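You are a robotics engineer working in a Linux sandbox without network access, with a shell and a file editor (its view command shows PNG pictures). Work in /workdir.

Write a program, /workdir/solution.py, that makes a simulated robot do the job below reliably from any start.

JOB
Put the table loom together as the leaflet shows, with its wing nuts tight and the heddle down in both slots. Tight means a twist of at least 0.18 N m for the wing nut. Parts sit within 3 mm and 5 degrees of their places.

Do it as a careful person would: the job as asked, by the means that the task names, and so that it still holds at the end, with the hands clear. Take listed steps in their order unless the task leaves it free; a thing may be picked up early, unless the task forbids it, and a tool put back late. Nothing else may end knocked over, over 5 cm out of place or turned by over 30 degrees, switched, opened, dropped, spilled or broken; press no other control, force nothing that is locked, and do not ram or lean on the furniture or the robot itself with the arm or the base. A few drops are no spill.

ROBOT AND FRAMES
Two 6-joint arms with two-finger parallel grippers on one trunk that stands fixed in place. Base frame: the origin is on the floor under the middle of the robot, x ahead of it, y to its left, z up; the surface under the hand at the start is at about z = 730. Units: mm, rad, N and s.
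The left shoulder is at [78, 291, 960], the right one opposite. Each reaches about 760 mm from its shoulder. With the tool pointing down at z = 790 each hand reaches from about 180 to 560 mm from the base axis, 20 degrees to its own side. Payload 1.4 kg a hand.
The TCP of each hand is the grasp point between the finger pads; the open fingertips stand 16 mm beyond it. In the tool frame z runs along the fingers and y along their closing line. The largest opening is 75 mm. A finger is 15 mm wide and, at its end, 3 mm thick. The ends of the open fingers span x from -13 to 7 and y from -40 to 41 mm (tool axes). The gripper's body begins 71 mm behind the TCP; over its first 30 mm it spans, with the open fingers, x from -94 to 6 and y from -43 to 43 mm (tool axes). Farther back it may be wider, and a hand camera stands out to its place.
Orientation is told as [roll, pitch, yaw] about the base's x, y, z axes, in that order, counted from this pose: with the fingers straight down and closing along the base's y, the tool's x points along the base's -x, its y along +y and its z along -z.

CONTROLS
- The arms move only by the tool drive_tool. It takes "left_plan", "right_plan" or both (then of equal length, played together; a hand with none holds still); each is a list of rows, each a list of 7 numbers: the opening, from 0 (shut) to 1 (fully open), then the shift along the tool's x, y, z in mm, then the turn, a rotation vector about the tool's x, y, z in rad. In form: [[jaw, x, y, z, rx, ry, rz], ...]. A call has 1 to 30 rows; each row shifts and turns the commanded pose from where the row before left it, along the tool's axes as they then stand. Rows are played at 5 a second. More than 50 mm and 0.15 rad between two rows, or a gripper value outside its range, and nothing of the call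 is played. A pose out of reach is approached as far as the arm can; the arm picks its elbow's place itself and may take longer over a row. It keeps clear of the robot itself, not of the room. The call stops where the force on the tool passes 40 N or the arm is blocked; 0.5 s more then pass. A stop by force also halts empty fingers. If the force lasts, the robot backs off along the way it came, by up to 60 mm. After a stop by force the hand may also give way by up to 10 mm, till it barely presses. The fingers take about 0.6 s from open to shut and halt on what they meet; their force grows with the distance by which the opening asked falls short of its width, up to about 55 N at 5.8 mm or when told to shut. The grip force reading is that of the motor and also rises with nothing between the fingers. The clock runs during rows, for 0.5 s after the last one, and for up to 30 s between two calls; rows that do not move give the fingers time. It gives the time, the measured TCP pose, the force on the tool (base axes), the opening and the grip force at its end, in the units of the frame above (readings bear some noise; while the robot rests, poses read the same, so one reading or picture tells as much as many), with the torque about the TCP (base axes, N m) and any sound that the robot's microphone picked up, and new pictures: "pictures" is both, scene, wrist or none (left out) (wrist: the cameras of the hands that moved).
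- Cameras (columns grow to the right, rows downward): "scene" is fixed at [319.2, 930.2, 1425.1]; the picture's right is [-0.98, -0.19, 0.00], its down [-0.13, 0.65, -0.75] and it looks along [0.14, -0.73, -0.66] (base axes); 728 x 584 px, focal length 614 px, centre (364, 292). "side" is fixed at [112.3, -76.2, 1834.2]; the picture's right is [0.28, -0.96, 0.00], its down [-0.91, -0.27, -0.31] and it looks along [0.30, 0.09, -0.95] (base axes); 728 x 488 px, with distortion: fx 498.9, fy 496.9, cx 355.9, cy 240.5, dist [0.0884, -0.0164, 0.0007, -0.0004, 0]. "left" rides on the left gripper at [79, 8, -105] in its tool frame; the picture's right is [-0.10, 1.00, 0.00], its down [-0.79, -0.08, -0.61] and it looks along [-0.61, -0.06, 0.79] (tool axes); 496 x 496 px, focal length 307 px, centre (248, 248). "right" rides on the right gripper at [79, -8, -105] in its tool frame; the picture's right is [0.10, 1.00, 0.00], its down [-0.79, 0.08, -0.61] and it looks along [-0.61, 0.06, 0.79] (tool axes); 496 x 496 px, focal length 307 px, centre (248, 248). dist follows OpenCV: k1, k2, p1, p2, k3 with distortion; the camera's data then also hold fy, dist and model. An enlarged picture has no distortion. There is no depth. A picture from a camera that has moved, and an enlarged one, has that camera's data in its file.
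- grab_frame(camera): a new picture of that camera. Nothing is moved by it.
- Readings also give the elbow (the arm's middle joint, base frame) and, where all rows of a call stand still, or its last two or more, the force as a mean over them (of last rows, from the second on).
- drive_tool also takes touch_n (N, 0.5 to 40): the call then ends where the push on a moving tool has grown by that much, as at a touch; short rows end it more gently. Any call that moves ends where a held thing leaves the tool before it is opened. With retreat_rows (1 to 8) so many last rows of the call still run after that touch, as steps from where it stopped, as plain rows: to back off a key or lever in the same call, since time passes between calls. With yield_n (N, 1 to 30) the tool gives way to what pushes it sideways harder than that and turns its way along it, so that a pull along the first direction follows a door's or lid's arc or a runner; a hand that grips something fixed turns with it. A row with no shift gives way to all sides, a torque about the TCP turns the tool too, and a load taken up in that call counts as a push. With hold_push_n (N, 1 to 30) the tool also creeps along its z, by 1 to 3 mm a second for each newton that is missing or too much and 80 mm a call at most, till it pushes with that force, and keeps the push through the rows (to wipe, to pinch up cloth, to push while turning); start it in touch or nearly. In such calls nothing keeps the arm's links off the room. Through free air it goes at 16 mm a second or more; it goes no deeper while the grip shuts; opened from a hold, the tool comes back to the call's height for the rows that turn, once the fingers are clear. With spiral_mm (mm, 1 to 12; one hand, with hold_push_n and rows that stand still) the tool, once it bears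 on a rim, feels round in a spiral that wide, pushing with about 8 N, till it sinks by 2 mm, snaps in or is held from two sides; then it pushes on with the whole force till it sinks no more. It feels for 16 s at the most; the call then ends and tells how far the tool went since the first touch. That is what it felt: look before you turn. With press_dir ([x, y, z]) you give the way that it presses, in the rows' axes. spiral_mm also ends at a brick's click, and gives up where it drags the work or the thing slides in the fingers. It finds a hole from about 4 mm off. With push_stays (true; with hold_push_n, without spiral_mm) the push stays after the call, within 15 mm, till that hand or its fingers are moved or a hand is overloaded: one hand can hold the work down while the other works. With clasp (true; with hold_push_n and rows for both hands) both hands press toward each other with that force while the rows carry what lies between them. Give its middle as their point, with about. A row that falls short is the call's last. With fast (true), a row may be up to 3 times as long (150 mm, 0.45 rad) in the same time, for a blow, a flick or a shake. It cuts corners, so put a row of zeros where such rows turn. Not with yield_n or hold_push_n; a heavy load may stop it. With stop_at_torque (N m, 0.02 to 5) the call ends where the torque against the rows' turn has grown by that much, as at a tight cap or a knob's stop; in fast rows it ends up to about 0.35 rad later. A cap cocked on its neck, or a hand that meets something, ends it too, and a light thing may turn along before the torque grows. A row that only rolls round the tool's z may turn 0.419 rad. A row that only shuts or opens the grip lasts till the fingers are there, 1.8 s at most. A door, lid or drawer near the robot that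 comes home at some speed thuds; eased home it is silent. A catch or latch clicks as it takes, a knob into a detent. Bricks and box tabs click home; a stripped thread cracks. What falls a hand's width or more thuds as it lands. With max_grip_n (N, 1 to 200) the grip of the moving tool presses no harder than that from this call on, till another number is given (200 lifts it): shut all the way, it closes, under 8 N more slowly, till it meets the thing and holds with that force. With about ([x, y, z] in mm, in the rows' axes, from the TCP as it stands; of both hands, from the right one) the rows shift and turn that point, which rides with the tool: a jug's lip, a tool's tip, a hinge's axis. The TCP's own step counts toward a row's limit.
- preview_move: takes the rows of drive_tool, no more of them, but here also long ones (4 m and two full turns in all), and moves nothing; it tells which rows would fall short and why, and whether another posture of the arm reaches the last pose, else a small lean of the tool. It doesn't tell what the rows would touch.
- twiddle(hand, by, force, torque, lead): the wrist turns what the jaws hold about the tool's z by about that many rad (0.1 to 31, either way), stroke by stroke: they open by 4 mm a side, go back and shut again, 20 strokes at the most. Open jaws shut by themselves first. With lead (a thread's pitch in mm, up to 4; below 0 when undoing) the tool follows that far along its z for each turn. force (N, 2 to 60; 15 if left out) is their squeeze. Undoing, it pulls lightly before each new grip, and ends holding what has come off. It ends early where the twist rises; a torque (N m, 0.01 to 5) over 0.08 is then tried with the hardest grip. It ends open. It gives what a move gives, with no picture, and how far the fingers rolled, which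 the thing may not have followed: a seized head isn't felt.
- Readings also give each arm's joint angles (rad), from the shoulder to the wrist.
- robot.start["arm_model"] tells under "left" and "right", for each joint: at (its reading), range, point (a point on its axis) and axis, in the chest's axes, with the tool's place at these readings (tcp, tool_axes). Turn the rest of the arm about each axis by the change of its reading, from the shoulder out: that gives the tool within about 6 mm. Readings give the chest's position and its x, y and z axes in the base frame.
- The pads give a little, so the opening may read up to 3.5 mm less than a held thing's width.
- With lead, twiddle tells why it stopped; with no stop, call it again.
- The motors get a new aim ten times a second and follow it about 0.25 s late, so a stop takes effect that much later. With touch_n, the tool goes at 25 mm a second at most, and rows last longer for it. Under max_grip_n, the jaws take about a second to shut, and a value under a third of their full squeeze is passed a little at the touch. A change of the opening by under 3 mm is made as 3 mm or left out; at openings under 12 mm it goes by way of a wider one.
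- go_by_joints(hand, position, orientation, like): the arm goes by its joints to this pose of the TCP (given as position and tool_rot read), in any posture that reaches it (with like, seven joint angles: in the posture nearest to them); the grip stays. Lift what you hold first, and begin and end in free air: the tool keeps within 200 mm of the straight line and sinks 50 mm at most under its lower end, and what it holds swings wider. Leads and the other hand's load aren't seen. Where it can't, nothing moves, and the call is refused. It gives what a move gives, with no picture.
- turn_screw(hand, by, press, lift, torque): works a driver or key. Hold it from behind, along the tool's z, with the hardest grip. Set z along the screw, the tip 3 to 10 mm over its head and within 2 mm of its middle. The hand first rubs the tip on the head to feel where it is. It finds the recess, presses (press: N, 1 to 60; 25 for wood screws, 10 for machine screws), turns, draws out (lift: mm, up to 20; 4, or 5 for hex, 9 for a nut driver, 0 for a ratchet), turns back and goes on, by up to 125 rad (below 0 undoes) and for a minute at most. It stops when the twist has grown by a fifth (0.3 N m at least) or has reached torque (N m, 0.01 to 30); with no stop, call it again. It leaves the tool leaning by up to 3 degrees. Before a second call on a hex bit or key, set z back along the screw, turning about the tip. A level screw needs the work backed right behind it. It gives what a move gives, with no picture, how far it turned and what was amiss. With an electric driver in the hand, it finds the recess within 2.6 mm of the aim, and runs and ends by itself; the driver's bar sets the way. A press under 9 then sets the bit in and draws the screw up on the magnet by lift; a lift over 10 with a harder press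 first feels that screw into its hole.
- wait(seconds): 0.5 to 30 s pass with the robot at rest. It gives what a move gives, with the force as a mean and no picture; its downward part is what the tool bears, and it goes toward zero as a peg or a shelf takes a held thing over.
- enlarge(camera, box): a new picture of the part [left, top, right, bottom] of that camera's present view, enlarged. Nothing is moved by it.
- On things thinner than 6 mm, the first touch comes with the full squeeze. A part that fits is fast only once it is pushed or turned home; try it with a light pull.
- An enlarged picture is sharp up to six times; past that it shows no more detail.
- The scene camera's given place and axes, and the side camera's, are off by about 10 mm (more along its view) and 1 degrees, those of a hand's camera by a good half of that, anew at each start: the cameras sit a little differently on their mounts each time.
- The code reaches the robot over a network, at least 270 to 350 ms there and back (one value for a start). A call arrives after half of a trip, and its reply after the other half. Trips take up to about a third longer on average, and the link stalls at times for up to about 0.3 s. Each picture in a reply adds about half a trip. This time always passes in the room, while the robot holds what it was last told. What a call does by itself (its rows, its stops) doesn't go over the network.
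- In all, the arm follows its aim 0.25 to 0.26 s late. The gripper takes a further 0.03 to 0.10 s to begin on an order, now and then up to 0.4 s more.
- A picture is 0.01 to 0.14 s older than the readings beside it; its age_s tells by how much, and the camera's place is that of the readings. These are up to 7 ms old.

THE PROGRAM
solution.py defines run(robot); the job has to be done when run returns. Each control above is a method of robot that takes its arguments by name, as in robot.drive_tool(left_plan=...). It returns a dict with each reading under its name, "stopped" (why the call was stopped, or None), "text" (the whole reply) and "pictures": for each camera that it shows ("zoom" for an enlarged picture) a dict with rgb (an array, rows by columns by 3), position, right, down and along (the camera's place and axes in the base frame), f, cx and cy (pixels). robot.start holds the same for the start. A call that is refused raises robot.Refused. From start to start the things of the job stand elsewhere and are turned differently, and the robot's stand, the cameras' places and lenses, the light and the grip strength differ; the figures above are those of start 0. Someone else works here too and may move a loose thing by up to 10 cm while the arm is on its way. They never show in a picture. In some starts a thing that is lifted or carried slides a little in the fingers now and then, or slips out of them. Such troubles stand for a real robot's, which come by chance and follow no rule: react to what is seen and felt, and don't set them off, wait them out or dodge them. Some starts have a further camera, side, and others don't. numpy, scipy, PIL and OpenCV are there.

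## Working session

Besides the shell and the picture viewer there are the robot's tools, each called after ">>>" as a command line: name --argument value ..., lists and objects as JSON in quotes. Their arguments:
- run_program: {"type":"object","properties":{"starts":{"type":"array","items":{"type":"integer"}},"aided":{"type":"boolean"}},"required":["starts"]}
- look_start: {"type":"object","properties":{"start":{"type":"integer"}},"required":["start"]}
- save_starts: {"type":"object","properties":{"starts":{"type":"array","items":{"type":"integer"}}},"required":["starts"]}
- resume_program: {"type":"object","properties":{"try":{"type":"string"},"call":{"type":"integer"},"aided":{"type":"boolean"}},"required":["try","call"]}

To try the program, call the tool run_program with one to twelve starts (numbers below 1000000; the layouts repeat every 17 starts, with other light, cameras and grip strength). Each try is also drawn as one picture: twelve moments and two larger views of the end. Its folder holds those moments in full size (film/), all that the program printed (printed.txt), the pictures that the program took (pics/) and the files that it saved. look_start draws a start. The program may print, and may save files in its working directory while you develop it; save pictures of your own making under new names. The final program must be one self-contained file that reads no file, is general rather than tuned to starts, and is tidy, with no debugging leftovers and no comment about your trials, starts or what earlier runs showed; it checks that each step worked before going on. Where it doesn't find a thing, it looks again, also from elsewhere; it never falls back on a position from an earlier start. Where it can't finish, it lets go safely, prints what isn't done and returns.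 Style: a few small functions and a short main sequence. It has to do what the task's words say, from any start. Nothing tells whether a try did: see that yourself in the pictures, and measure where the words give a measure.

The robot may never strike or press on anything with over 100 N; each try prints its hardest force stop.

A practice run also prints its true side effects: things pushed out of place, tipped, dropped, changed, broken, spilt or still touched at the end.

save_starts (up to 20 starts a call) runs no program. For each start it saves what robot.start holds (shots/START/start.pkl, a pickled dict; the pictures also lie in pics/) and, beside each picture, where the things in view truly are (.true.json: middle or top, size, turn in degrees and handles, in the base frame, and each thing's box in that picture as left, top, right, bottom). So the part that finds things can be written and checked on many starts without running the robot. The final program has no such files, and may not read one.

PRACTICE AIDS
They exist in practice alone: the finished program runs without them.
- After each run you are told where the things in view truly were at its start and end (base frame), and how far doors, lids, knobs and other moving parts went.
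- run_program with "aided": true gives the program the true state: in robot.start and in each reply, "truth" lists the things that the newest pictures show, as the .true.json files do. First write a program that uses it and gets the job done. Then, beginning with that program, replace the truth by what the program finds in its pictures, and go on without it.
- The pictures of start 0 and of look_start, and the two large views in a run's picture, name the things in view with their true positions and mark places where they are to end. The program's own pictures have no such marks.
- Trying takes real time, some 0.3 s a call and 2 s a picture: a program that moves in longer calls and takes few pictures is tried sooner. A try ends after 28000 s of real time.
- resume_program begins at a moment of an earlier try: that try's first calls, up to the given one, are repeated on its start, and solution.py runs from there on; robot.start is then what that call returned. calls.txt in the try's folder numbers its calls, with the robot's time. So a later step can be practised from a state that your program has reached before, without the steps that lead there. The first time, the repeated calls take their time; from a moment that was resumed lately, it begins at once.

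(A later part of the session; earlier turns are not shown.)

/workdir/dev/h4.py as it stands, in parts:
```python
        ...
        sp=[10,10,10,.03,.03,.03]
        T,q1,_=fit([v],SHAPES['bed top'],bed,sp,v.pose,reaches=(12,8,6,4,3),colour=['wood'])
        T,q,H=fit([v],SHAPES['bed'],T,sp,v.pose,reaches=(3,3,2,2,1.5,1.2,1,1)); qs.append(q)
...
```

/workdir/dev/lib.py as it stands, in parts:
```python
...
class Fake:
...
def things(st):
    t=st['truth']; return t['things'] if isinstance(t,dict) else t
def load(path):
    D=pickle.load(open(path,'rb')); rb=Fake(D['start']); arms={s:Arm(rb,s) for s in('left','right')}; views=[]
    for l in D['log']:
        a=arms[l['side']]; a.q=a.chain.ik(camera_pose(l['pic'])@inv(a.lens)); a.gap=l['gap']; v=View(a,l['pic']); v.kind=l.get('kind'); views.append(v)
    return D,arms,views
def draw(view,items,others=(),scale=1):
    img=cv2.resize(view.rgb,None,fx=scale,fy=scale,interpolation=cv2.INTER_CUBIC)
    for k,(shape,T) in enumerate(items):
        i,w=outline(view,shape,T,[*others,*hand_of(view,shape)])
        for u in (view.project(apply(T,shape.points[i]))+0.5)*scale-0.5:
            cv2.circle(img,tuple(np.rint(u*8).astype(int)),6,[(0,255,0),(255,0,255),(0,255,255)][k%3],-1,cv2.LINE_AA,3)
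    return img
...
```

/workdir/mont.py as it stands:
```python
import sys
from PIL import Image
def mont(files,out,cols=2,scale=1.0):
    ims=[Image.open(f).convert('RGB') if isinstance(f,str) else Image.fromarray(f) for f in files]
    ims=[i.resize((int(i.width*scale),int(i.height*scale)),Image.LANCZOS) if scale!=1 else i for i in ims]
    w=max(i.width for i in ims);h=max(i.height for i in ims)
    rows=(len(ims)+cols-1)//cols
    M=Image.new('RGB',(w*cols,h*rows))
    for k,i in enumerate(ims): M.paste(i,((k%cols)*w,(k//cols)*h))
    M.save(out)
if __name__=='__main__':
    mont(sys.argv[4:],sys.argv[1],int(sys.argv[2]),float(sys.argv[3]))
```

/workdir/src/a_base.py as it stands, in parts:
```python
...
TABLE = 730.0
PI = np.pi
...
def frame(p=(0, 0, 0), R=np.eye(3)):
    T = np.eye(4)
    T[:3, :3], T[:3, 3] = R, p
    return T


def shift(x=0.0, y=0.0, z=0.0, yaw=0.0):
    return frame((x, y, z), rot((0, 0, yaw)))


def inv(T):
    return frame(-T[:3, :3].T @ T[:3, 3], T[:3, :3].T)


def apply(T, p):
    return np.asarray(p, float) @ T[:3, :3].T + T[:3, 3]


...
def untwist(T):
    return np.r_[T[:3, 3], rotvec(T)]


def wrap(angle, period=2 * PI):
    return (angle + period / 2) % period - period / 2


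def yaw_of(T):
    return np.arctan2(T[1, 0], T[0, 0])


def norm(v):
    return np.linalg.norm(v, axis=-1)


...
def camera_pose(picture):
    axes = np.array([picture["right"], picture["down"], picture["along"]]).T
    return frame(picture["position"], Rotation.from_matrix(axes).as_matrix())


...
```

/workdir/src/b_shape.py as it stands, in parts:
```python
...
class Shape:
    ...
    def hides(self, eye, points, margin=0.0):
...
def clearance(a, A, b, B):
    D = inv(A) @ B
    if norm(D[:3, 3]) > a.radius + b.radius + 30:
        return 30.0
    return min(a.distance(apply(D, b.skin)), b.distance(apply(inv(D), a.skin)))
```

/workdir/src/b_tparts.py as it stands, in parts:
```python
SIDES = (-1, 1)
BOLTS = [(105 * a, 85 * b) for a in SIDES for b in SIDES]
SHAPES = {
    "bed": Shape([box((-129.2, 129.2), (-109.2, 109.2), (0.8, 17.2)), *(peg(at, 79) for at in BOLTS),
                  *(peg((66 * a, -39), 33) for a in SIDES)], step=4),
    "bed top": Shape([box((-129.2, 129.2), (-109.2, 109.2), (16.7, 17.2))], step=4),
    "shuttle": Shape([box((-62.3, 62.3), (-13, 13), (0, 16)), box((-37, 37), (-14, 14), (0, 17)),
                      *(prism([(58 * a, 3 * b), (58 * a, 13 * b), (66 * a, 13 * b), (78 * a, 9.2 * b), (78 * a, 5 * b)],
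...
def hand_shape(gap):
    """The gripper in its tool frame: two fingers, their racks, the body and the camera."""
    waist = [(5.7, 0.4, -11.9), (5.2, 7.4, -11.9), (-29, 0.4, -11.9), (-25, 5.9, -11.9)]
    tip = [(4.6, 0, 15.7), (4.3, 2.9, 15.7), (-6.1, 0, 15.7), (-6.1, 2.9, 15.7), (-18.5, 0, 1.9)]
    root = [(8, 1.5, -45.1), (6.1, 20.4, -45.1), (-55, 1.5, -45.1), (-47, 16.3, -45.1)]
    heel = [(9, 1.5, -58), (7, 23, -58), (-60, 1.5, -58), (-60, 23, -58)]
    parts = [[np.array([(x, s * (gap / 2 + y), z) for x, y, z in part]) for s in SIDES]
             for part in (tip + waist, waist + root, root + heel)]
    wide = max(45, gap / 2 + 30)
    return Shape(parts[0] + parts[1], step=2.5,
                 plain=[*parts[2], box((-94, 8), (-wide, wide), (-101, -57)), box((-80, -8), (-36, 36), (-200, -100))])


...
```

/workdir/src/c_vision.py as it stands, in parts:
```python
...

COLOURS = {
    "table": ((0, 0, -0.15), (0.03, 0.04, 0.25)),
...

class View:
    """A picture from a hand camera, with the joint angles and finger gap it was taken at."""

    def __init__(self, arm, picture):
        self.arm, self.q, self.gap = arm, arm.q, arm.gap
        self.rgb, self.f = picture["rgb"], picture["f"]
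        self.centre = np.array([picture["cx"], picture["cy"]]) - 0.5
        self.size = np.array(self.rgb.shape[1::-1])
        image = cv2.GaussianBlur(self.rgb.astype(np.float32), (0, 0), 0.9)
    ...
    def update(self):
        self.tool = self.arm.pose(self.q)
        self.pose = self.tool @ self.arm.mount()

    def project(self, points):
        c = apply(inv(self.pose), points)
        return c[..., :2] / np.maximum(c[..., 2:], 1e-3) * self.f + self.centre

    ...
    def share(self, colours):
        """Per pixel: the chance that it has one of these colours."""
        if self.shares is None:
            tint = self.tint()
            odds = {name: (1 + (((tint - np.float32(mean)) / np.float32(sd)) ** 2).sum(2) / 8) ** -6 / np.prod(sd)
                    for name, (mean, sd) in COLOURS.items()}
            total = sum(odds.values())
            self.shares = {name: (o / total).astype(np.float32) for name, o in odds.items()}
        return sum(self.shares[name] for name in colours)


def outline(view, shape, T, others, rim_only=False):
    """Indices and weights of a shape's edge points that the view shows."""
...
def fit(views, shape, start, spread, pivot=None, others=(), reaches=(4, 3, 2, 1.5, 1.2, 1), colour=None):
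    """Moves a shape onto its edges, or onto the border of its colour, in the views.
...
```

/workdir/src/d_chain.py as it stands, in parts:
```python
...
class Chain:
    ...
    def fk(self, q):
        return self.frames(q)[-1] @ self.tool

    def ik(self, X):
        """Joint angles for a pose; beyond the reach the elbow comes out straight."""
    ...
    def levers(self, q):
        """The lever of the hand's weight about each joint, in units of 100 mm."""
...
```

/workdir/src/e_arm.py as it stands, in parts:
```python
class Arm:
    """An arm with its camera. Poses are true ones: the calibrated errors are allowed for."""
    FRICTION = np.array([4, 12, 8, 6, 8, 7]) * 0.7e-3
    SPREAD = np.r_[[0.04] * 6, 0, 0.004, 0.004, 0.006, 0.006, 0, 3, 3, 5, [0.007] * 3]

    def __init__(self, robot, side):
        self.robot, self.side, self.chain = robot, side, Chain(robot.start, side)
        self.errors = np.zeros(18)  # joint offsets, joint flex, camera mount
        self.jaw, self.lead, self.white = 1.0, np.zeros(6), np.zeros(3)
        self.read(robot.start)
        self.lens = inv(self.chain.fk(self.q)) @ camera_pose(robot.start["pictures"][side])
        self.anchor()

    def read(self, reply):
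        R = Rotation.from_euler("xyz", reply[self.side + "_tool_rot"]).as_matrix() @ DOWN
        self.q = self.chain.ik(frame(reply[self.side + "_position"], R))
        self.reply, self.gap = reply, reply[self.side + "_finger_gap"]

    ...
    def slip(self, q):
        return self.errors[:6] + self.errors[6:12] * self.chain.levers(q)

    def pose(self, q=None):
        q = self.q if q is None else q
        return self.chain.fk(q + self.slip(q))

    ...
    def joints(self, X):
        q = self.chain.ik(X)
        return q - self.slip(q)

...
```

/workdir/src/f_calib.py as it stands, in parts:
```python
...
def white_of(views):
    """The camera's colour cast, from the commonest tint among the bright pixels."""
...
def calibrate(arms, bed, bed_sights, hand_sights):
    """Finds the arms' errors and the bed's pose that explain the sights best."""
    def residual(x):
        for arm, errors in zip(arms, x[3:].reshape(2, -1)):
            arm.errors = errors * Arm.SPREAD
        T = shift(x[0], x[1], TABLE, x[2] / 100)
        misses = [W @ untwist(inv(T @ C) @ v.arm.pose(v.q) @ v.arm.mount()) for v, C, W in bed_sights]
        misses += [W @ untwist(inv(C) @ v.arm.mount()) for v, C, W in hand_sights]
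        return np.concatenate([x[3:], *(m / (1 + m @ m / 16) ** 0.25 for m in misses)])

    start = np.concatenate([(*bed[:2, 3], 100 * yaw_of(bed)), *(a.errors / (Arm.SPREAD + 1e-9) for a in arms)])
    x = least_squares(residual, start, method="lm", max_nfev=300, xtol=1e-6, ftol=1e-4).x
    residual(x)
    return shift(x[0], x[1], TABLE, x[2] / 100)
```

```bash
cd /workdir && cat > dev/h7.py <<'E'
exec(open('/workdir/dev/lib.py').read())
SS=pickle.load(open('/workdir/tmp/sights.pkl','rb')); X=pickle.load(open('/workdir/tmp/X_w.pkl','rb'))
for (f,a,B0),x in zip([(f,a,v[2]) for f,v in SS.items() for a in v[0].values()],X):
    q0=a.chain.ik(camera_pose(a.robot.start['pictures'][a.side])@inv(a.lens)); e=(a.chain.fk(q0+x[:6])-a.chain.fk(q0))[:3,3]
    print(f[27:-8].ljust(3),a.side[0],x[:6]*57,'w',x[24:27].round(0),'e0',e.round(0),'sum',(e+x[24:27]).round(0),'az',round(q0[0]*57))
E
python3 dev/h7.py
```

```text
    l [-0.14  0.05 -0.1  -0.16 -0.31  4.44] w [-1. -3.  0.] e0 [1. 3. 0.] sum [-0.  1.  0.] az -27
    r [ 0.28  1.7   0.03 -1.77  2.11  6.72] w [-7. -6. 10.] e0 [ 6. -3. -8.] sum [-1. -9.  2.] az -26
    l [-0.62 -0.29  0.57 -0.02  0.55  1.15] w [ 4.  3. -1.] e0 [-5. -2. -0.] sum [-2.  1. -2.] az -35
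    r [ 0.28  0.37 -1.05 -3.61  1.01 -0.21] w [-20.  -0.  -2.] e0 [20.  2. -0.] sum [-1.  2. -2.] az 11
    l [-0.44 -0.15 -0.01 -2.97 -1.33 -1.99] w [-12.   1.   1.] e0 [13. -3. -2.] sum [ 0. -2. -1.] az -14
    r [ 0.38  0.92 -0.78  0.1   0.42  2.36] w [-1. -4.  1.] e0 [ 3.  1. -1.] sum [ 2. -3.  1.] az -26
    l [ 1.14  0.64  0.01 -1.7   1.12 -0.71] w [-11.  -1.   3.] e0 [ 4.  6. -5.] sum [-7.  5. -2.] az 27
    r [ 1.08 -0.3   0.26 -0.16  1.44  3.19] w [ 2. -4. -4.] e0 [-1.  4.  0.] sum [ 1. -1. -4.] az 16
    l [ 0.2   0.54 -0.28 -3.76 -0.01 -2.2 ] w [-18.   1.   4.] e0 [16. -7. -4.] sum [-2. -6. -0.] az -21
    r [ 0.45  0.74  0.57  1.9  -0.12  0.86] w [12. -7.  4.] e0 [-7.  8. -4.] sum [5. 1. 1.] az -33
    l [-0.43  0.54 -0.69  0.14 -2.94  6.73] w [-2. -9.  1.] e0 [ 1. 12.  2.] sum [-2.  4.  3.] az 21
    r [1.09 0.6  0.46 3.2  2.12 0.9 ] w [17. -3.  6.] e0 [-15.  -4.  -2.] sum [ 2. -7.  4.] az 12
    l [-0.5  -0.17  0.47  2.39 -1.98 -0.64] w [10. -2. -2.] e0 [-9.  9.  0.] sum [ 1.  6. -2.] az -32
    r [ 0.3   0.9  -0.09 -2.97  0.05  1.47] w [-10.  -6.   4.] e0 [12.  8. -5.] sum [ 2.  1. -2.] az 24
    l [ 0.78 -0.71 -0.34  4.45  2.8  -1.02] w [16.  2. -9.] e0 [-17.   1.   9.] sum [-1.  3.  0.] az -19
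    r [-0.53  1.51 -1.21 -2.84  0.32 -3.91] w [-18.  -0.   4.] e0 [17.  3. -5.] sum [-1.  3. -1.] az 34
    l [-1.34  0.2  -0.37 -3.88 -3.09  3.05] w [-15.  -0.   1.] e0 [15. -7. -3.] sum [ 1. -7. -1.] az -34
    r [0.33 0.04 0.28 2.44 2.14 0.49] w [ 9.  3. -1.] e0 [-8. -9. -0.] sum [ 1. -7. -1.] az 31
    l [ 0.6   0.83 -1.11 -2.85  0.46 -0.54] w [-19.  -1.   2.] e0 [14.  8. -1.] sum [-5.  8.  1.] az 26
    r [ 0.6   0.76 -0.27  2.65  0.06  0.86] w [12. -6.  1.] e0 [-10.   1.  -0.] sum [ 2. -6.  0.] az 14
    l [-0.6  -0.36  0.61  4.86 -0.5  -0.46] w [22.  1. -5.] e0 [-21.  11.   3.] sum [ 1. 12. -2.] az -32
    r [ 0.44  0.41  0.1  -1.11  0.67 -2.62] w [-4. -0.  2.] e0 [ 3.  1. -3.] sum [-1.  0. -2.] az 31
    l [-0.39  0.23  0.09 -1.77 -1.01  1.83] w [-7. -1.  3.] e0 [ 7.  0. -3.] sum [-0. -0. -0.] az -17
    r [ 0.17  0.86 -0.31  3.17  0.19  2.15] w [13. -4.  1.] e0 [-10.   9.  -1.] sum [ 3.  5. -1.] az -33
```

```bash
cd /workdir && cat > dev/h8.py <<'E'
exec(open('/workdir/dev/lib.py').read())
E=[]
for f in sorted(glob.glob('/workdir/shots/*/start.pkl')):
    st=pickle.load(open(f,'rb'))
    for side in('left','right'):
        a=Arm(Fake(st),side); v=View(a,st['pictures'][side]); a.white=white_of([v]); S=hand_shape(75); sp=[3,3,5,.007,.007,.007]
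        T,q1,_=fit([v],S,v.tool,sp,v.pose,reaches=(16,12,10,6,4,3),colour=['black'])
        T,q,H=fit([v],S,T,sp,v.pose); E.append([*(untwist(inv(v.tool)@T)*[1,1,1,57,57,57]),q])
E=np.array(E); print(np.sort(E[:,6])); G=E[E[:,6]>0.55]; print(len(G),G.mean(0),G.std(0))
E
python3 dev/h8.py; (python3 dev/h5.py wc > tmp/o1.txt &  python3 dev/h5.py twc > tmp/o2.txt; wait); cat tmp/o1.txt tmp/o2.txt
```

```text
[0.69 0.69 0.7  0.71 0.71 0.71 0.72 0.72 0.73 0.73 0.73 0.73 0.73 0.73 0.73 0.74 0.74 0.74 0.74 0.75 0.75 0.75 0.75 0.76 0.76 0.76 0.76 0.76 0.76 0.76 0.76 0.76 0.77 0.77 0.77 0.78 0.78 0.78 0.78
 0.78 0.78 0.79 0.79 0.79 0.79 0.8  0.8  0.8  0.81 0.86]
50 [ 1.19 -1.5  -1.33  0.05  0.12  0.02  0.76] [5.13 3.06 5.06 0.29 0.23 0.21 0.03]
wc cost 4.66392006996973 res [1.96 1.56 0.9  0.24 0.32 0.2 ]
 off [ 0.15 -0.28 -0.48 -0.09  0.19  0.94] [0.64 0.73 0.63 2.65 1.47 2.62]
  c [0.   0.09 0.19 0.19 0.01 0.  ] [0.   0.11 0.1  0.11 0.03 0.  ]
  w [-0.17 -1.41 -0.44] [12.46  3.1   2.86]
twc cost 4.193988161536867 res [1.98 1.36 0.87 0.25 0.29 0.21]
 off [ 0.16  0.12 -0.63  0.09  0.19  0.93] [0.65 0.76 0.79 2.72 1.48 2.62]
  c [ 0.    0.07  0.09  0.09 -0.02  0.  ] [0.   0.12 0.09 0.11 0.03 0.  ]
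  t [ 1.23  0.16 -4.34] [0.96 0.64 2.83]
  w [ 0.45 -1.41 -4.44] [12.67  3.26  3.18]
```

```bash
cd /workdir && python3 - <<'E'
s=open('src/e_arm.py').read()
s=s.replace("SPREAD = np.r_[[0.04] * 6, 0, 0.004, 0.004, 0.006, 0.006, 0, 3, 3, 5, [0.007] * 3]",
"SPREAD = np.r_[[0.015] * 3, [0.05] * 3, [0.003] * 3, 13, 4, 4, 3, 3, 6, [0.007] * 3]")
s=s.replace("# joint offsets, joint flex, camera mount","# joint offsets, flex of the pitch joints, foot, camera mount")
s=s.replace("self.errors[:6] + self.errors[6:12] * self.chain.levers(q)","self.errors[:6] + np.r_[0, self.errors[6:9], 0, 0] * self.chain.levers(q)")
s=s.replace("return self.chain.fk(q + self.slip(q))","return frame(self.errors[9:12]) @ self.chain.fk(q + self.slip(q))")
s=s.replace("        q = self.chain.ik(X)\n","        q = self.chain.ik(frame(-self.errors[9:12]) @ X)\n")
open('src/e_arm.py','w').write(s)
s=open('src/f_calib.py').read()
s=s.replace("(Arm.SPREAD + 1e-9)","Arm.SPREAD")
open('src/f_calib.py','w').write(s)
s=open('src/b_tparts.py').read()
a=s.index("    waist = ["); b=s.index("    parts = [[")
s=s[:a]+'''    tip = [(5.8, 0, 14.7), (5.5, 2.9, 14.7), (-4.9, 0, 14.7), (-4.9, 2.9, 14.7), (-17.3, 0, 0.9)]
    waist = [(6.9, 0.4, -12.9), (6.4, 7.4, -12.9), (-27.8, 0.4, -12.9), (-23.8, 5.9, -12.9)]
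    root = [(9.2, 1.5, -46.1), (7.3, 20.4, -46.1), (-53.8, 1.5, -46.1), (-45.8, 16.3, -46.1)]
    heel = [(10, 1.5, -58), (8, 23, -58), (-60, 1.5, -58), (-60, 23, -58)]
'''+s[b:]
open('src/b_tparts.py','w').write(s)
E
python3 dev/h2.py > tmp/o1.txt; python3 dev/h4.py | cut -c1-75; cat > dev/h9.py <<'E'
exec(open('/workdir/dev/lib.py').read())
KN={'loom bed':'bed','rigid heddle':'heddle','warp beam':'beam','side rail':'rail','wing nut':'nut','frame riser':'riser','heddle block':'block','wound shuttle':'shuttle'}
def true_parts(st):
    out=[]
    for t in things(st):
        k=KN[t['name']]; out.append((k,shift(*t['centre'][:2],738 if k=='heddle' else 730,np.radians(t['yaw']+(90 if k in('rail','block') else 0)))))
    return out
def loaded(f,C):
    D,arms,views=load(f); c=C[f]
    for s,a in arms.items(): a.errors=c['errors'][s]; a.white=c['white'][s]
    for v in views: v.update()
    P=true_parts(D['start']); G=c['bed']@inv([T for k,T in P if k=='bed'][0])
    return D,arms,views,[(k,G@T) for k,T in P]
E
cat > dev/h10.py <<'E'
exec(open('/workdir/dev/h9.py').read())
C=pickle.load(open('/workdir/tmp/calib.pkl','rb')); rng=np.random.default_rng(0); L={}
INS=dict(bed=[('bed',(-120,120),(-100,100),(5,15))],rail=[('rail',(-75,75),(-8,8),(4,16))],beam=[('beam',(-100,100),(-9,9),(4,12))],riser=[('riser',(-6,6),(-6,6),(4,10))],
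 block=[('block',(-20,20),(-7,7),(4,24))],nut=[('nut',(-5,5),(-4,4),(2,8))],shuttle=[('yarn',(-22,22),(-8,8),(4,12)),('shwood',(48,58),(-8,8),(4,12))],heddle=[('heddle',(-105,105),(-1,1),(60,64))])
for f in sorted(C):
    D,arms,views,P=loaded(f,C)
    for v in views:
        if v.kind=='fingers': continue
        tint=v.tint()
        def add(name,p,own=None):
            u=v.project(p); ok=(u>5).all(1)&(u<490).all(1); p=p[ok]
            for S,X in [(hand_shape(75),v.tool)]+[(SHAPES[k],T) for k,T in P if T is not own]:
                if len(p): p=p[~S.hides(apply(inv(X),v.pose[:3,3]),apply(inv(X),p),4 if S is not SHAPES['bed'] else 2)]
            if len(p): u=np.rint(v.project(p)).astype(int); L.setdefault(name,[]).append(tint[u[:,1],u[:,0]])
        for k,T in P:
            T2=T
            if k!='bed':
                T2,q,_=fit([v],SHAPES[k],T,[4,4,.5,.003,.003,.02],reaches=(4,3,2,1.5))
                if q<0.4: continue
            for name,*r in INS[k]: add(name,apply(T2,np.array([rng.uniform(*x,30) for x in r]).T),T)
        b=C[f]['bed']; add('table',np.c_[rng.uniform(b[0,3]-100,b[0,3]+150,100),rng.uniform(b[1,3]-450,b[1,3]+400,100),np.full(100,730)])
        add('floor',np.c_[rng.uniform(-100,100,30),rng.uniform(-400,400,30),np.full(30,0)])
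L={k:np.vstack(x) for k,x in L.items()}; pickle.dump(L,open('/workdir/tmp/labels.pkl','wb'))
for k,x in L.items(): print(k.ljust(8),len(x),*np.percentile(x,[3,16,50,84,97],axis=0).T)
E
python3 dev/h10.py
```

```text
t0 18 [2.56 2.54] -0.1 [1.2  0.62 0.63 0.13 0.21 0.14] [-0.23  0.61 -0.41 -
t1 19 [7.48 0.04] 0.4 [2.22 0.86 0.84 0.25 0.24 0.15] [-0.21 -0.1   0.28 -0
t10 20 [ 5.73 -0.22] -0.2 [1.2  1.22 0.41 0.15 0.18 0.1 ] [-0.62  0.09 -0.3
t11 20 [ 2.93 -4.26] -1.0 [1.79 0.83 0.52 0.22 0.22 0.19] [-0.08 -0.5  -0.2
t13 17 [ 3.   -2.36] -0.7 [1.82 0.88 0.55 0.24 0.23 0.13] [-0.44  0.77 -0.6
t14 20 [-7.96  2.29] -0.5 [1.26 0.86 0.66 0.14 0.17 0.14] [-0.98  0.04 -0.6
t16 16 [-0.42  5.54] 0.3 [1.15 0.95 0.63 0.12 0.19 0.15] [-0.25 -0.13  0.1 
t2 14 [-1.54 -1.5 ] 0.2 [1.07 0.96 0.35 0.12 0.19 0.09] [ 0.87 -0.43  0.06 
t5 19 [1.68 0.31] 0.2 [1.2  0.63 0.82 0.17 0.18 0.19] [-1.18 -0.04 -0.59 -3
t6 22 [ 2.61 -2.63] -0.9 [1.85 0.87 0.83 0.18 0.15 0.12] [-0.28  0.47 -1.  
t8 20 [-10.05   0.78] 0.3 [1.45 0.9  0.94 0.23 0.26 0.14] [-0.3  -0.12  0.4
t9 19 [-4.36  0.97] -0.1 [0.91 1.11 0.56 0.12 0.12 0.13] [-0.67  0.11 -0.1 
bed      5112 [0.08 0.1  0.12 0.14 0.15] [0.17 0.19 0.23 0.27 0.3 ] [-0.45 -0.21  0.    0.09  0.16]
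rail     3149 [0.17 0.19 0.21 0.24 0.25] [0.28 0.31 0.34 0.37 0.4 ] [-0.84 -0.6  -0.27 -0.09  0.04]
beam     5642 [0.34 0.42 0.46 0.49 0.55] [0.15 0.25 0.32 0.38 0.45] [-1.12 -0.88 -0.62 -0.41 -0.23]
block    4921 [0.13 0.18 0.23 0.28 0.32] [0.07 0.1  0.15 0.2  0.27] [-1.45 -1.26 -1.06 -0.8  -0.5 ]
table    4420 [-0.01 -0.01  0.    0.01  0.02] [-0.02 -0.01 -0.    0.01  0.03] [-0.7  -0.37 -0.12 -0.01  0.02]
floor    598 [-0.02 -0.01  0.    0.02  0.08] [-0.05 -0.03 -0.    0.06  0.15] [-1.79 -1.05 -0.54 -0.18 -0.11]
nut      6407 [0.08 0.18 0.21 0.24 0.3 ] [0.33 0.53 0.67 0.81 1.  ] [-1.   -0.73 -0.53 -0.3  -0.02]
heddle   2789 [0.2  0.23 0.26 0.27 0.29] [0.3  0.35 0.39 0.43 0.45] [-0.55 -0.45 -0.32 -0.19 -0.06]
riser    8235 [-0.03 -0.02 -0.01  0.01  0.02] [-0.05 -0.04 -0.03 -0.01  0.01] [-2.24 -1.58 -1.12 -0.95 -0.85]
yarn     2561 [-0.62 -0.55 -0.47 -0.4  -0.34] [-0.08 -0.07 -0.06 -0.05 -0.04] [-1.2  -0.78 -0.61 -0.52 -0.46]
shwood   2476 [0.03 0.38 0.42 0.46 0.48] [0.02 0.21 0.27 0.31 0.35] [-0.98 -0.51 -0.28 -0.19 -0.12]
```

```bash
cd /workdir && python3 - <<'E'
s=open('src/c_vision.py').read()
a=s.index('COLOURS = {'); b=s.index('class View:')
s=s[:a]+'''COLOURS = {  # mean and spread of redness, yellowness and brightness
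    "table": ((0, 0, -0.2), (0.02, 0.025, 0.25)),
    "black": ((-0.01, -0.025, -1.3), (0.025, 0.03, 0.27)),
    "floor": ((0.02, 0.18, -0.7), (0.025, 0.06, 0.3)),
    "pale": ((0.12, 0.23, -0.1), (0.03, 0.05, 0.28)),
    "wood": ((0.23, 0.36, -0.35), (0.035, 0.05, 0.28)),
    "red": ((0.44, 0.3, -0.55), (0.055, 0.07, 0.3)),
    "brown": ((0.23, 0.15, -1.05), (0.055, 0.055, 0.27)),
    "brass": ((0.21, 0.67, -0.5), (0.05, 0.16, 0.3)),
    "teal": ((-0.45, -0.06, -0.65), (0.11, 0.04, 0.3)),
}


'''+s[b:]
s=s.replace('''        return sum(self.shares[name] for name in colours)
''','''        return sum(self.shares[name] for name in colours.split())

    def clear(self):
        """A coarse mask of the pixels that the gripper does not hide."""
        u = (np.stack(np.meshgrid(*[np.arange(64)] * 2), 2).reshape(-1, 2) + 0.5) * self.size / 64
        mount = self.arm.mount()
        far = apply(mount, np.c_[(u - self.centre) / self.f, np.ones(len(u))] * 300)
        hidden = hand_shape(round(self.gap)).hides(mount[:3, 3], far, 2.0)
        return cv2.resize(np.float32(~hidden).reshape(64, 64), self.size)
''')
open('src/c_vision.py','w').write(s)
E
sed -i "s/colour=\['wood'\]/colour='pale'/; s/colour=\['black'\]/colour='black'/" dev/h2.py dev/h4.py dev/h8.py
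cat > src/g_find.py <<'E'
# ---------------------------------------------------------------- finding parts

LOOKS = {  # colours, and the heights between which the part's body lies
    "bed top": ("pale", 16, 18), "shuttle": ("red teal", 6, 16), "riser": ("black", 2, 14), "rail": ("wood", 6, 20),
    "beam": ("red", 6, 16), "nut": ("brass", 2, 14), "block": ("brown", 8, 34), "heddle": ("wood", 56, 68),
}
CELL = 2.5
LYING = (6, 6, 1, 0.004, 0.004, 0.25)


def table_grid(centre=(510, 80), half=(370, 640)):
    axes = [np.arange(c - h, c + h, CELL) for c, h in zip(centre, half)]
    return np.stack(np.meshgrid(*axes, [0.0], indexing="ij"), 3)[:, :, 0]


def overhead(views, colours, grid, z):
    """How much of these colours the views show at a level, as if seen from straight above."""
    total, weights, points = 0, 0.01, grid + (0, 0, z)
    for view in views:
        u, ray = np.float32(view.project(points)), points - view.pose[:3, 3]
        steep = (ray[..., 2] ** 2 / (ray * ray).sum(2)) ** 3
        weight = cv2.remap(view.clear(), u, None, cv2.INTER_LINEAR) * steep
        total, weights = total + weight * cv2.remap(view.share(colours), u, None, cv2.INTER_LINEAR), weights + weight
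    return np.float32(total / weights)


def footprint(shape, T, margin):
    """The shape's outline from above, grown by a margin, as a filter kernel."""
    half = int((norm(apply(T, shape.skin)[:, :2]).max() + 16) / CELL)
    mask = np.zeros((2 * half + 1,) * 2, np.uint8)
    for solid in shape.solids:
        corners = np.int32((apply(T, solid)[:, 1::-1] / CELL + half) * 16)
        cv2.fillConvexPoly(mask, cv2.convexHull(corners), 1, shift=4)
    size = 2 * int(margin / CELL) + 1
    return np.float32(cv2.dilate(mask, cv2.getStructuringElement(cv2.MORPH_ELLIPSE, (size, size))))


def candidates(kind, views, grid, count):
    """The likeliest poses of a kind: its colour within its outline, and none around it."""
    (colours, low, high), shape = LOOKS[kind], SHAPES[kind]
    level = TABLE + (STAND if kind == "heddle" else 0)
    own = sum(overhead(views, colours, grid, level + z) for z in (low, high)) / 2
    around = 1 - own if kind in ("heddle", "bed top") else overhead(views, "table", grid, TABLE + high / 2)
    yaws = [0.0] if kind == "riser" else np.arange(0, PI, min(0.26, 7 / shape.radius))
    scores = []
    for yaw in yaws:
        inside, near, far = (footprint(shape, shift(yaw=yaw), margin) for margin in (0, 5, 13))
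        scores.append(cv2.filter2D(own, -1, inside / inside.sum(), borderType=cv2.BORDER_CONSTANT)
                      * cv2.filter2D(around, -1, (far - near) / (far - near).sum(), borderType=cv2.BORDER_CONSTANT))
    score, turn, found = np.max(scores, 0), np.argmax(scores, 0), []
    while len(found) < count and score.max() > 0.08:
        at = np.unravel_index(score.argmax(), score.shape)
        found.append(shift(*grid[at][:2], level, yaws[turn[at]]))
        local = np.abs(apply(inv(found[-1]), grid)[..., :2])
        score[(local < np.abs(shape.skin[:, :2]).max(0) + 12).all(2)] = 0
    return found


def best_views(views, kind, T, count):
    def worth(view):
        ray = T[:3, 3] - view.pose[:3, 3]
        return outline(view, SHAPES[kind], T, ())[1].sum() * ray[2] ** 2 / norm(ray) ** 3
    return sorted(views, key=worth, reverse=True)[:count]


def match(kind, views, T, others=()):
    """Fits a lying part that is roughly at T. Gives the pose and how well colour and edges agree."""
    shape, results = SHAPES[kind], []
    for yaw in np.arange(4) * PI / 4 if kind in ("nut", "block") else [0]:
        X = T @ shift(yaw=yaw)
        if kind == "heddle":
            X, agree, _ = fit(views, shape, X, LYING[:5] + (0.05,), others=others, reaches=(8, 6, 4, 3, 2, 2))
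        else:
            X, agree, _ = fit(views, shape, X, LYING, others=others, reaches=(8, 6, 4, 3, 3, 2), colour=LOOKS[kind][0])
        results.append((agree, X))
    agree, X = max(results, key=lambda r: r[0])
    X, quality, _ = fit(views, shape, X, LYING, others=others, reaches=(3, 2, 2))
    return X, np.sqrt(agree * quality)


E
sed -i 's/^SIDES = (-1, 1)/SIDES = (-1, 1)\nSTAND = 8.0/' src/b_tparts.py
cat > dev/h11.py <<'E'
exec(open('/workdir/dev/h9.py').read())
C=pickle.load(open('/workdir/tmp/calib.pkl','rb'))
N=dict(shuttle=1,riser=4,rail=2,beam=2,nut=4,block=2,heddle=1)
for f in sorted(C)[int(sys.argv[1])::int(sys.argv[2])]:
    D,arms,views,P=loaded(f,C); views=[v for v in views if v.kind!='fingers']; t0=time.time(); g=table_grid(); out=[]
    for k,n in N.items():
        good=[];bad=[]
        for r,T in enumerate(candidates(k,[v for v in views if v.kind=='survey'],g,n+3)):
            X,q=match(k,best_views(views,k,T,3),T)
            d,Y=min([(norm((X-Y)[:2,3]),Y) for kk,Y in P if kk==k],key=lambda r:r[0]); dy=0 if k=='riser' else abs(wrap(yaw_of(X)-yaw_of(Y),PI))*57
            if d<15: good.append(f'{q:.2f}'+(f'!{d:.0f}mm/{dy:.0f}' if d>5 or dy>8 else '')+(f'#{r}' if r>=n else ''))
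            else: bad.append((round(q,2),r,int(X[0,3]),int(X[1,3])))
        bad.sort(reverse=True); out.append(f"{k[:3]} {' '.join(good)} |"+' '.join(f'{b[0]}#{b[1]}'+(f'@{b[2]},{b[3]}' if b[0]>.3 else '') for b in bad[:2 if k=='nut' else 1]))
    print(f[27:-8],'; '.join(out),round(time.time()-t0))
E
(python3 dev/h11.py 0 2 > tmp/o1.txt &  python3 dev/h11.py 1 2 > tmp/o2.txt; wait); cat tmp/o1.txt tmp/o2.txt
```

```text
 shu 0.48!8mm/1#2 |0.37#0@528,429; ris 0.46 0.54 0.32 0.31 |0.1#6; rai 0.49 0.41 |0.25#2; bea 0.45 0.47 |0.24#2; nut 0.40 0.24 0.23!2mm/51 0.21!14mm/44#4 |0.31#0@692,-200; blo 0.43 0.35 |0.2#2; hed 0.56#2 |0.38#0@532,495 15
 shu 0.50 |0.29#2; ris 0.56 0.51 0.55 0.47 |0.02#6; rai 0.38 0.43 |0.26#2; bea 0.40!5mm/1 0.44 |0.16#3; nut 0.41 0.42 0.36!2mm/8 0.22!3mm/8#4 |0.43#1@432,-103; blo 0.43 0.53 0.52#2 |0.21#3; hed 0.58#2 |0.53#0@374,478 10
 shu 0.45 |0.36#1@576,334; ris 0.56 0.46!5mm/0 0.47 0.45 |0.14#6; rai 0.32 0.36 |0.2#2; bea 0.47 0.40 |0.21#3; nut 0.36 0.38 0.40 |0.27#3; blo 0.42 0.52 |0.23#3; hed 0.51#1 |0.39#0@567,471 9
 shu 0.38!6mm/1 |0.29#3; ris 0.63!9mm/0 0.39!10mm/0 0.41 0.43 |0.05#6; rai 0.27 0.28#2 |0.2#1; bea 0.53 0.44 |0.22#2; nut 0.35!7mm/1 0.31!7mm/2 0.31 0.32#4 |0.28#0; blo 0.40 0.47 |0.25#2; hed 0.54 |0.2#3 15
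 shu 0.55 |0.33#2@607,199; ris 0.53 0.58 0.58 0.55 |0.13#5; rai 0.30!8mm/0 0.32!6mm/1 |0.19#2; bea 0.46 0.39 |0.2#3; nut 0.48 0.48 0.35!3mm/12 |0.43#2@443,-380; blo 0.53 0.60 |0.25#4; hed 0.51#1 |0.32#0@365,451 18
 shu 0.57 |0.28#2; ris 0.42 0.63 0.51 0.48 |0.11#5; rai 0.35 0.36 |0.2#2; bea 0.37 0.35 |0.18#2; nut 0.35 0.40 0.41 |0.43#0@407,-325 0.42#4@407,-325; blo 0.55 0.52 0.55#2 0.40#3 |0.24#4; hed 0.56 |0.27#1 9
 shu 0.55 |0.29#2; ris 0.62 0.63 0.50 0.64 |0.12#6; rai 0.34 0.34 |0.23#2; bea 0.33 0.43 |0.2#4; nut 0.51 0.47 0.49 0.47#5 0.49#6 |0.48#4@471,-172 0.48#3@471,-172; blo 0.58 0.63 0.63#2 0.33!4mm/17#4 |0.24#3; hed 0.59 |0.26#1 15
 shu 0.60 |0.29#2; ris 0.43 0.52 0.54 0.40 |; rai 0.27!10mm/0 0.26 |0.28#4; bea 0.42 0.47 |0.19#3; nut 0.35 0.34 0.37 |0.37#2@513,-399; blo 0.47 0.53 0.53#2 0.26!5mm/27#3 |0.22#4; hed 0.48 |0.25#1 10
 shu 0.65 |0.4#3@458,456; ris 0.60 0.55 0.54 0.54 |0.16#4; rai 0.37 0.31 |0.22#2; bea 0.49 0.55 |0.23#4; nut 0.45 0.54 0.51 |0.48#0@577,-309; blo 0.50 0.62 0.19!15mm/39#3 |0.26#4; hed 0.53 |0.35#2@456,397 9
 shu 0.53 |0.37#1@389,443; ris 0.55 0.58 0.45 0.42 |0.07#5; rai 0.43 0.32 |0.23#2; bea 0.54 0.33 |0.2#2; nut 0.45 0.26!4mm/12 0.28!6mm/2 |0.42#0@225,-77; blo 0.53 0.41 |0.24#2; hed 0.59#2 |0.26#1 14
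 shu 0.54 |0.4#3@646,378; ris 0.51 0.52 0.54 0.51!5mm/0 |0.14#6; rai 0.38 0.32 |0.31#2@666,34; bea 0.54 0.57 |0.24#4; nut 0.43 0.38 0.31 |0.33#1@526,-429; blo 0.52 0.43 0.17!8mm/28#3 |0.22#2; hed 0.51 |0.25#1 19
 shu 0.47 |0.39#1@589,392; ris 0.59 0.54 0.53 0.53 |0.11#5; rai 0.34 0.38 |0.23#2; bea 0.51 0.40 |0.25#3; nut 0.44 0.45 0.49 0.47#4 |0.33#3@308,-134; blo 0.44 0.54 0.42#2 0.55#4 |0.18#3; hed 0.58#2 |0.34#1@443,451 9
```

```bash
cd /workdir && cat > dev/h12.py <<'E'
exec(open('/workdir/dev/h9.py').read())
C=pickle.load(open('/workdir/tmp/calib.pkl','rb')); ims=[]
PAL=dict(table=(200,200,200),black=(0,0,0),floor=(0,120,0),pale=(255,255,150),wood=(255,150,0),red=(220,0,0),brown=(90,40,140),brass=(0,255,0),teal=(0,150,255))
def paint(v): return np.uint8(sum(v.share(k)[...,None]*np.array(c) for k,c in PAL.items()))
for s in sys.argv[1:]:
    D,arms,views,P=loaded(f'/workdir/runs/010_start{s}/log.pkl',C)
    T=[T for k,T in P if k=='rail'][0]; v=best_views(views,'rail',T,1)[0]; X,q=match('rail',[v],T); print(q)
    ims+=[draw(v,[(SHAPES['rail'],X)])[:300],paint(v)[:300]]
    T=[T for k,T in P if k=='nut'][1]; v=best_views(views,'nut',T,1)[0]; X,q=match('nut',[v],T); print(q)
    ims+=[draw(v,[(SHAPES['nut'],X)])[:300],paint(v)[:300]]
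mont(ims,'/workdir/tmp/a.png',4,0.8)
E
python3 dev/h12.py 13 11 0
```

```text
0.3194782151476549
0.3539688952503099
0.3119429879536864
0.4903307569355542
0.5311514937709879
0.37875829296381064
```

View /workdir/tmp/a.png

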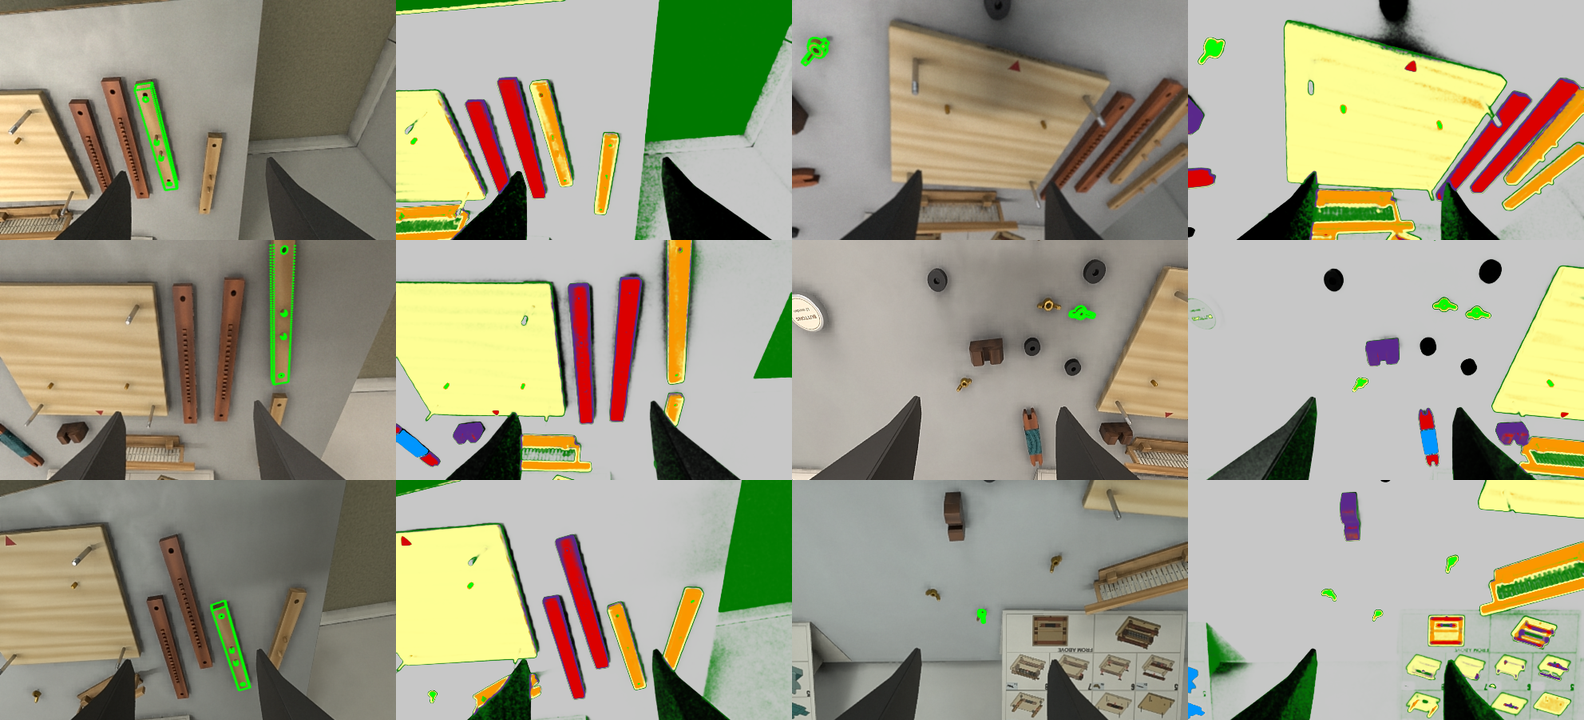

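```bash
cd /workdir && python3 - <<'E'
s=open('src/g_find.py').read()
a=s.index('LOOKS = {'); b=s.index('CELL =')
s=s[:a]+'''LOOKS = {  # main colours, further colours at the rim, and the heights between which the body lies
    "bed top": ("pale", "", 16, 18), "shuttle": ("red teal", "brown", 6, 16), "riser": ("black", "", 2, 14),
    "rail": ("wood", "pale", 6, 20), "beam": ("red", "brown", 6, 16), "nut": ("brass", "wood", 2, 14),
    "block": ("brown", "red", 8, 34), "heddle": ("wood", "", 56, 68),
}
'''+s[b:]
s=s.replace("(colours, low, high), shape","(colours, _, low, high), shape")
s=s.replace('colour=LOOKS[kind][0])','colour=colours)').replace("    shape, results = SHAPES[kind], []\n",'    shape, colours, results = SHAPES[kind], " ".join(LOOKS[kind][:2]), []\n')
s=s.replace('''        found.append(shift(*grid[at][:2], level, yaws[turn[at]]))
        local = np.abs(apply(inv(found[-1]), grid)[..., :2])
''','''        found.append((shift(*grid[at][:2], level, yaws[turn[at]]), score[at]))
        local = np.abs(apply(inv(found[-1][0]), grid)[..., :2])
''')
s+='''def find(kind, views, count, taken, grid):
    """Up to count parts of a kind that lie clear of the things already known, the surest first."""
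    scored, found = [], []
    for T, score in candidates(kind, views, grid, count + 4):
        X, quality = match(kind, best_views(views, kind, T, 3), T)
        scored.append((quality ** 0.7 * score ** 0.3, X))
    for quality, X in sorted(scored, key=lambda r: -r[0]):
        others = [*taken, *((SHAPES[kind], Y) for Y in found)]
        if quality > 0.25 and len(found) < count and all(clearance(SHAPES[kind], X, *o) > -1 for o in others):
            found.append(X)
            note("found", kind, X[:2, 3].round(), round(quality, 2))  #dbg
        elif quality > 0.2 and all(clearance(SHAPES[kind], X, *o) > -1 for o in others): note("spare", kind, X[:2, 3].round(), round(quality, 2))  #dbg
    return found


'''
open('src/g_find.py','w').write(s)
E
cat > src/a_debug.py <<'E'
import pickle, time  #dbg
np.set_printoptions(precision=2, suppress=True, linewidth=200)  #dbg
NOTES = []  #dbg
def note(*a):  #dbg
    NOTES.append(' '.join(str(np.round(x, 2)) if isinstance(x, (float, np.floating)) else str(x) for x in a))  #dbg
    open('notes.txt', 'a').write(NOTES[-1] + '\n')  #dbg
E
cat > dev/h11.py <<'E'
exec(open('/workdir/dev/h9.py').read())
os.chdir('/workdir/tmp')
C=pickle.load(open('/workdir/tmp/calib.pkl','rb'))
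N=dict(beam=2,rail=2,shuttle=1,block=2,riser=4,nut=4,heddle=1)
for f in sorted(C)[int(sys.argv[1])::int(sys.argv[2])]:
    D,arms,views,P=loaded(f,C); views=[v for v in views if v.kind=='survey']; t0=time.time(); g=table_grid(); out=[]; taken=[(SHAPES['bed'],C[f]['bed'])]
    for k,n in N.items():
        NOTES.clear(); F=find(k,views,n,taken,g); taken+=[(SHAPES[k],X) for X in F]; o=[]
        for X,nt in zip(F,[x for x in NOTES if x[0]=='f']):
            d,Y=min([(norm((X-Y)[:2,3]),Y) for kk,Y in P if kk==k],key=lambda r:r[0]); dy=0 if k=='riser' else abs(wrap(yaw_of(X)-yaw_of(Y),PI))*57
            o.append(nt.split()[-1][2:]+(f'@{X[0,3]:.0f},{X[1,3]:.0f}' if d>20 else f'!{d:.0f}mm/{dy:.0f}' if d>7 or dy>10 else ''))
        out.append(k[:3]+' '+' '.join(o)+(' MISSING' if len(F)<n else '')+''.join(' |'+x.split()[-1][2:] for x in NOTES if x[0]=='s'))
    print(f[27:-8],'; '.join(out),round(time.time()-t0))
E
(python3 dev/h11.py 0 2 > tmp/o1.txt &  python3 dev/h11.py 1 2 > tmp/o2.txt; wait); cat tmp/o1.txt tmp/o2.txt
```

```text
 bea 73 69; rai 6 6 |32; shu 59!8mm/1; blo 49 38; ris 59 53 4 37; nut 34 33@692,-198 28 27; hed 57 |29 |28 |27 25
 bea 68 64 |2; rai 56 53 |29 |21; shu 62; blo 49 46; ris 61 6 58 52; nut 49 44 44@434,-104 42; hed 58 19
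 bea 74 72; rai 56 51 |29; shu 59; blo 55 47; ris 66 53 53 48; nut 43 41 37 35@442,-161; hed 54 |28 |25 16
 bea 63 62 |2; rai 52 38 |26; shu 48; blo 46 4; ris 69!9mm/0 49 48 46!10mm/0; nut 41 41@277,-301 37!8mm/1 34; hed 56 |28 |24 15
 bea 66 61; rai 49!9mm/0 45 |3; shu 68; blo 6 56; ris 64 64 61 6; nut 53 51 47@443,-381 42; hed 55 |32 |31 16
 bea 6 57; rai 52 46 |29 |21; shu 58; blo 57 49; ris 68 56 53 52; nut 49@407,-326 44 44 41; hed 59 16
 bea 57 55 |26; rai 58 44 |32; shu 69; blo 59 59; ris 67 67 64 61; nut 55 51 51@472,-172 51; hed 6 |22 27
 bea 59 56 |24; rai 44 36 |32 |31; shu 69; blo 55 51; ris 56 53 51 49; nut 43@514,-399 43 41 4; hed 49 |28 |24 |22 18
 bea 73 71; rai 53 53 |34 |25; shu 73; blo 63 57; ris 65 62 59 59; nut 51@577,-309 47 47 41; hed 53 |32 18
 bea 64 62 |22; rai 53 52 |27; shu 62 |23; blo 54 46; ris 61 61 52 49; nut 48 43@224,-77 33 31!4mm/13; hed 55 14
 bea 74 69; rai 56 53 |32; shu 7; blo 56 49; ris 58 57 57 55; nut 42 41 37@526,-429 33; hed 52 |28 |23 17
 bea 71 69; rai 56 53 |33; shu 61; blo 54 5; ris 64 6 58 57; nut 52 49 46 34@309,-135; hed 53 |26 14
```

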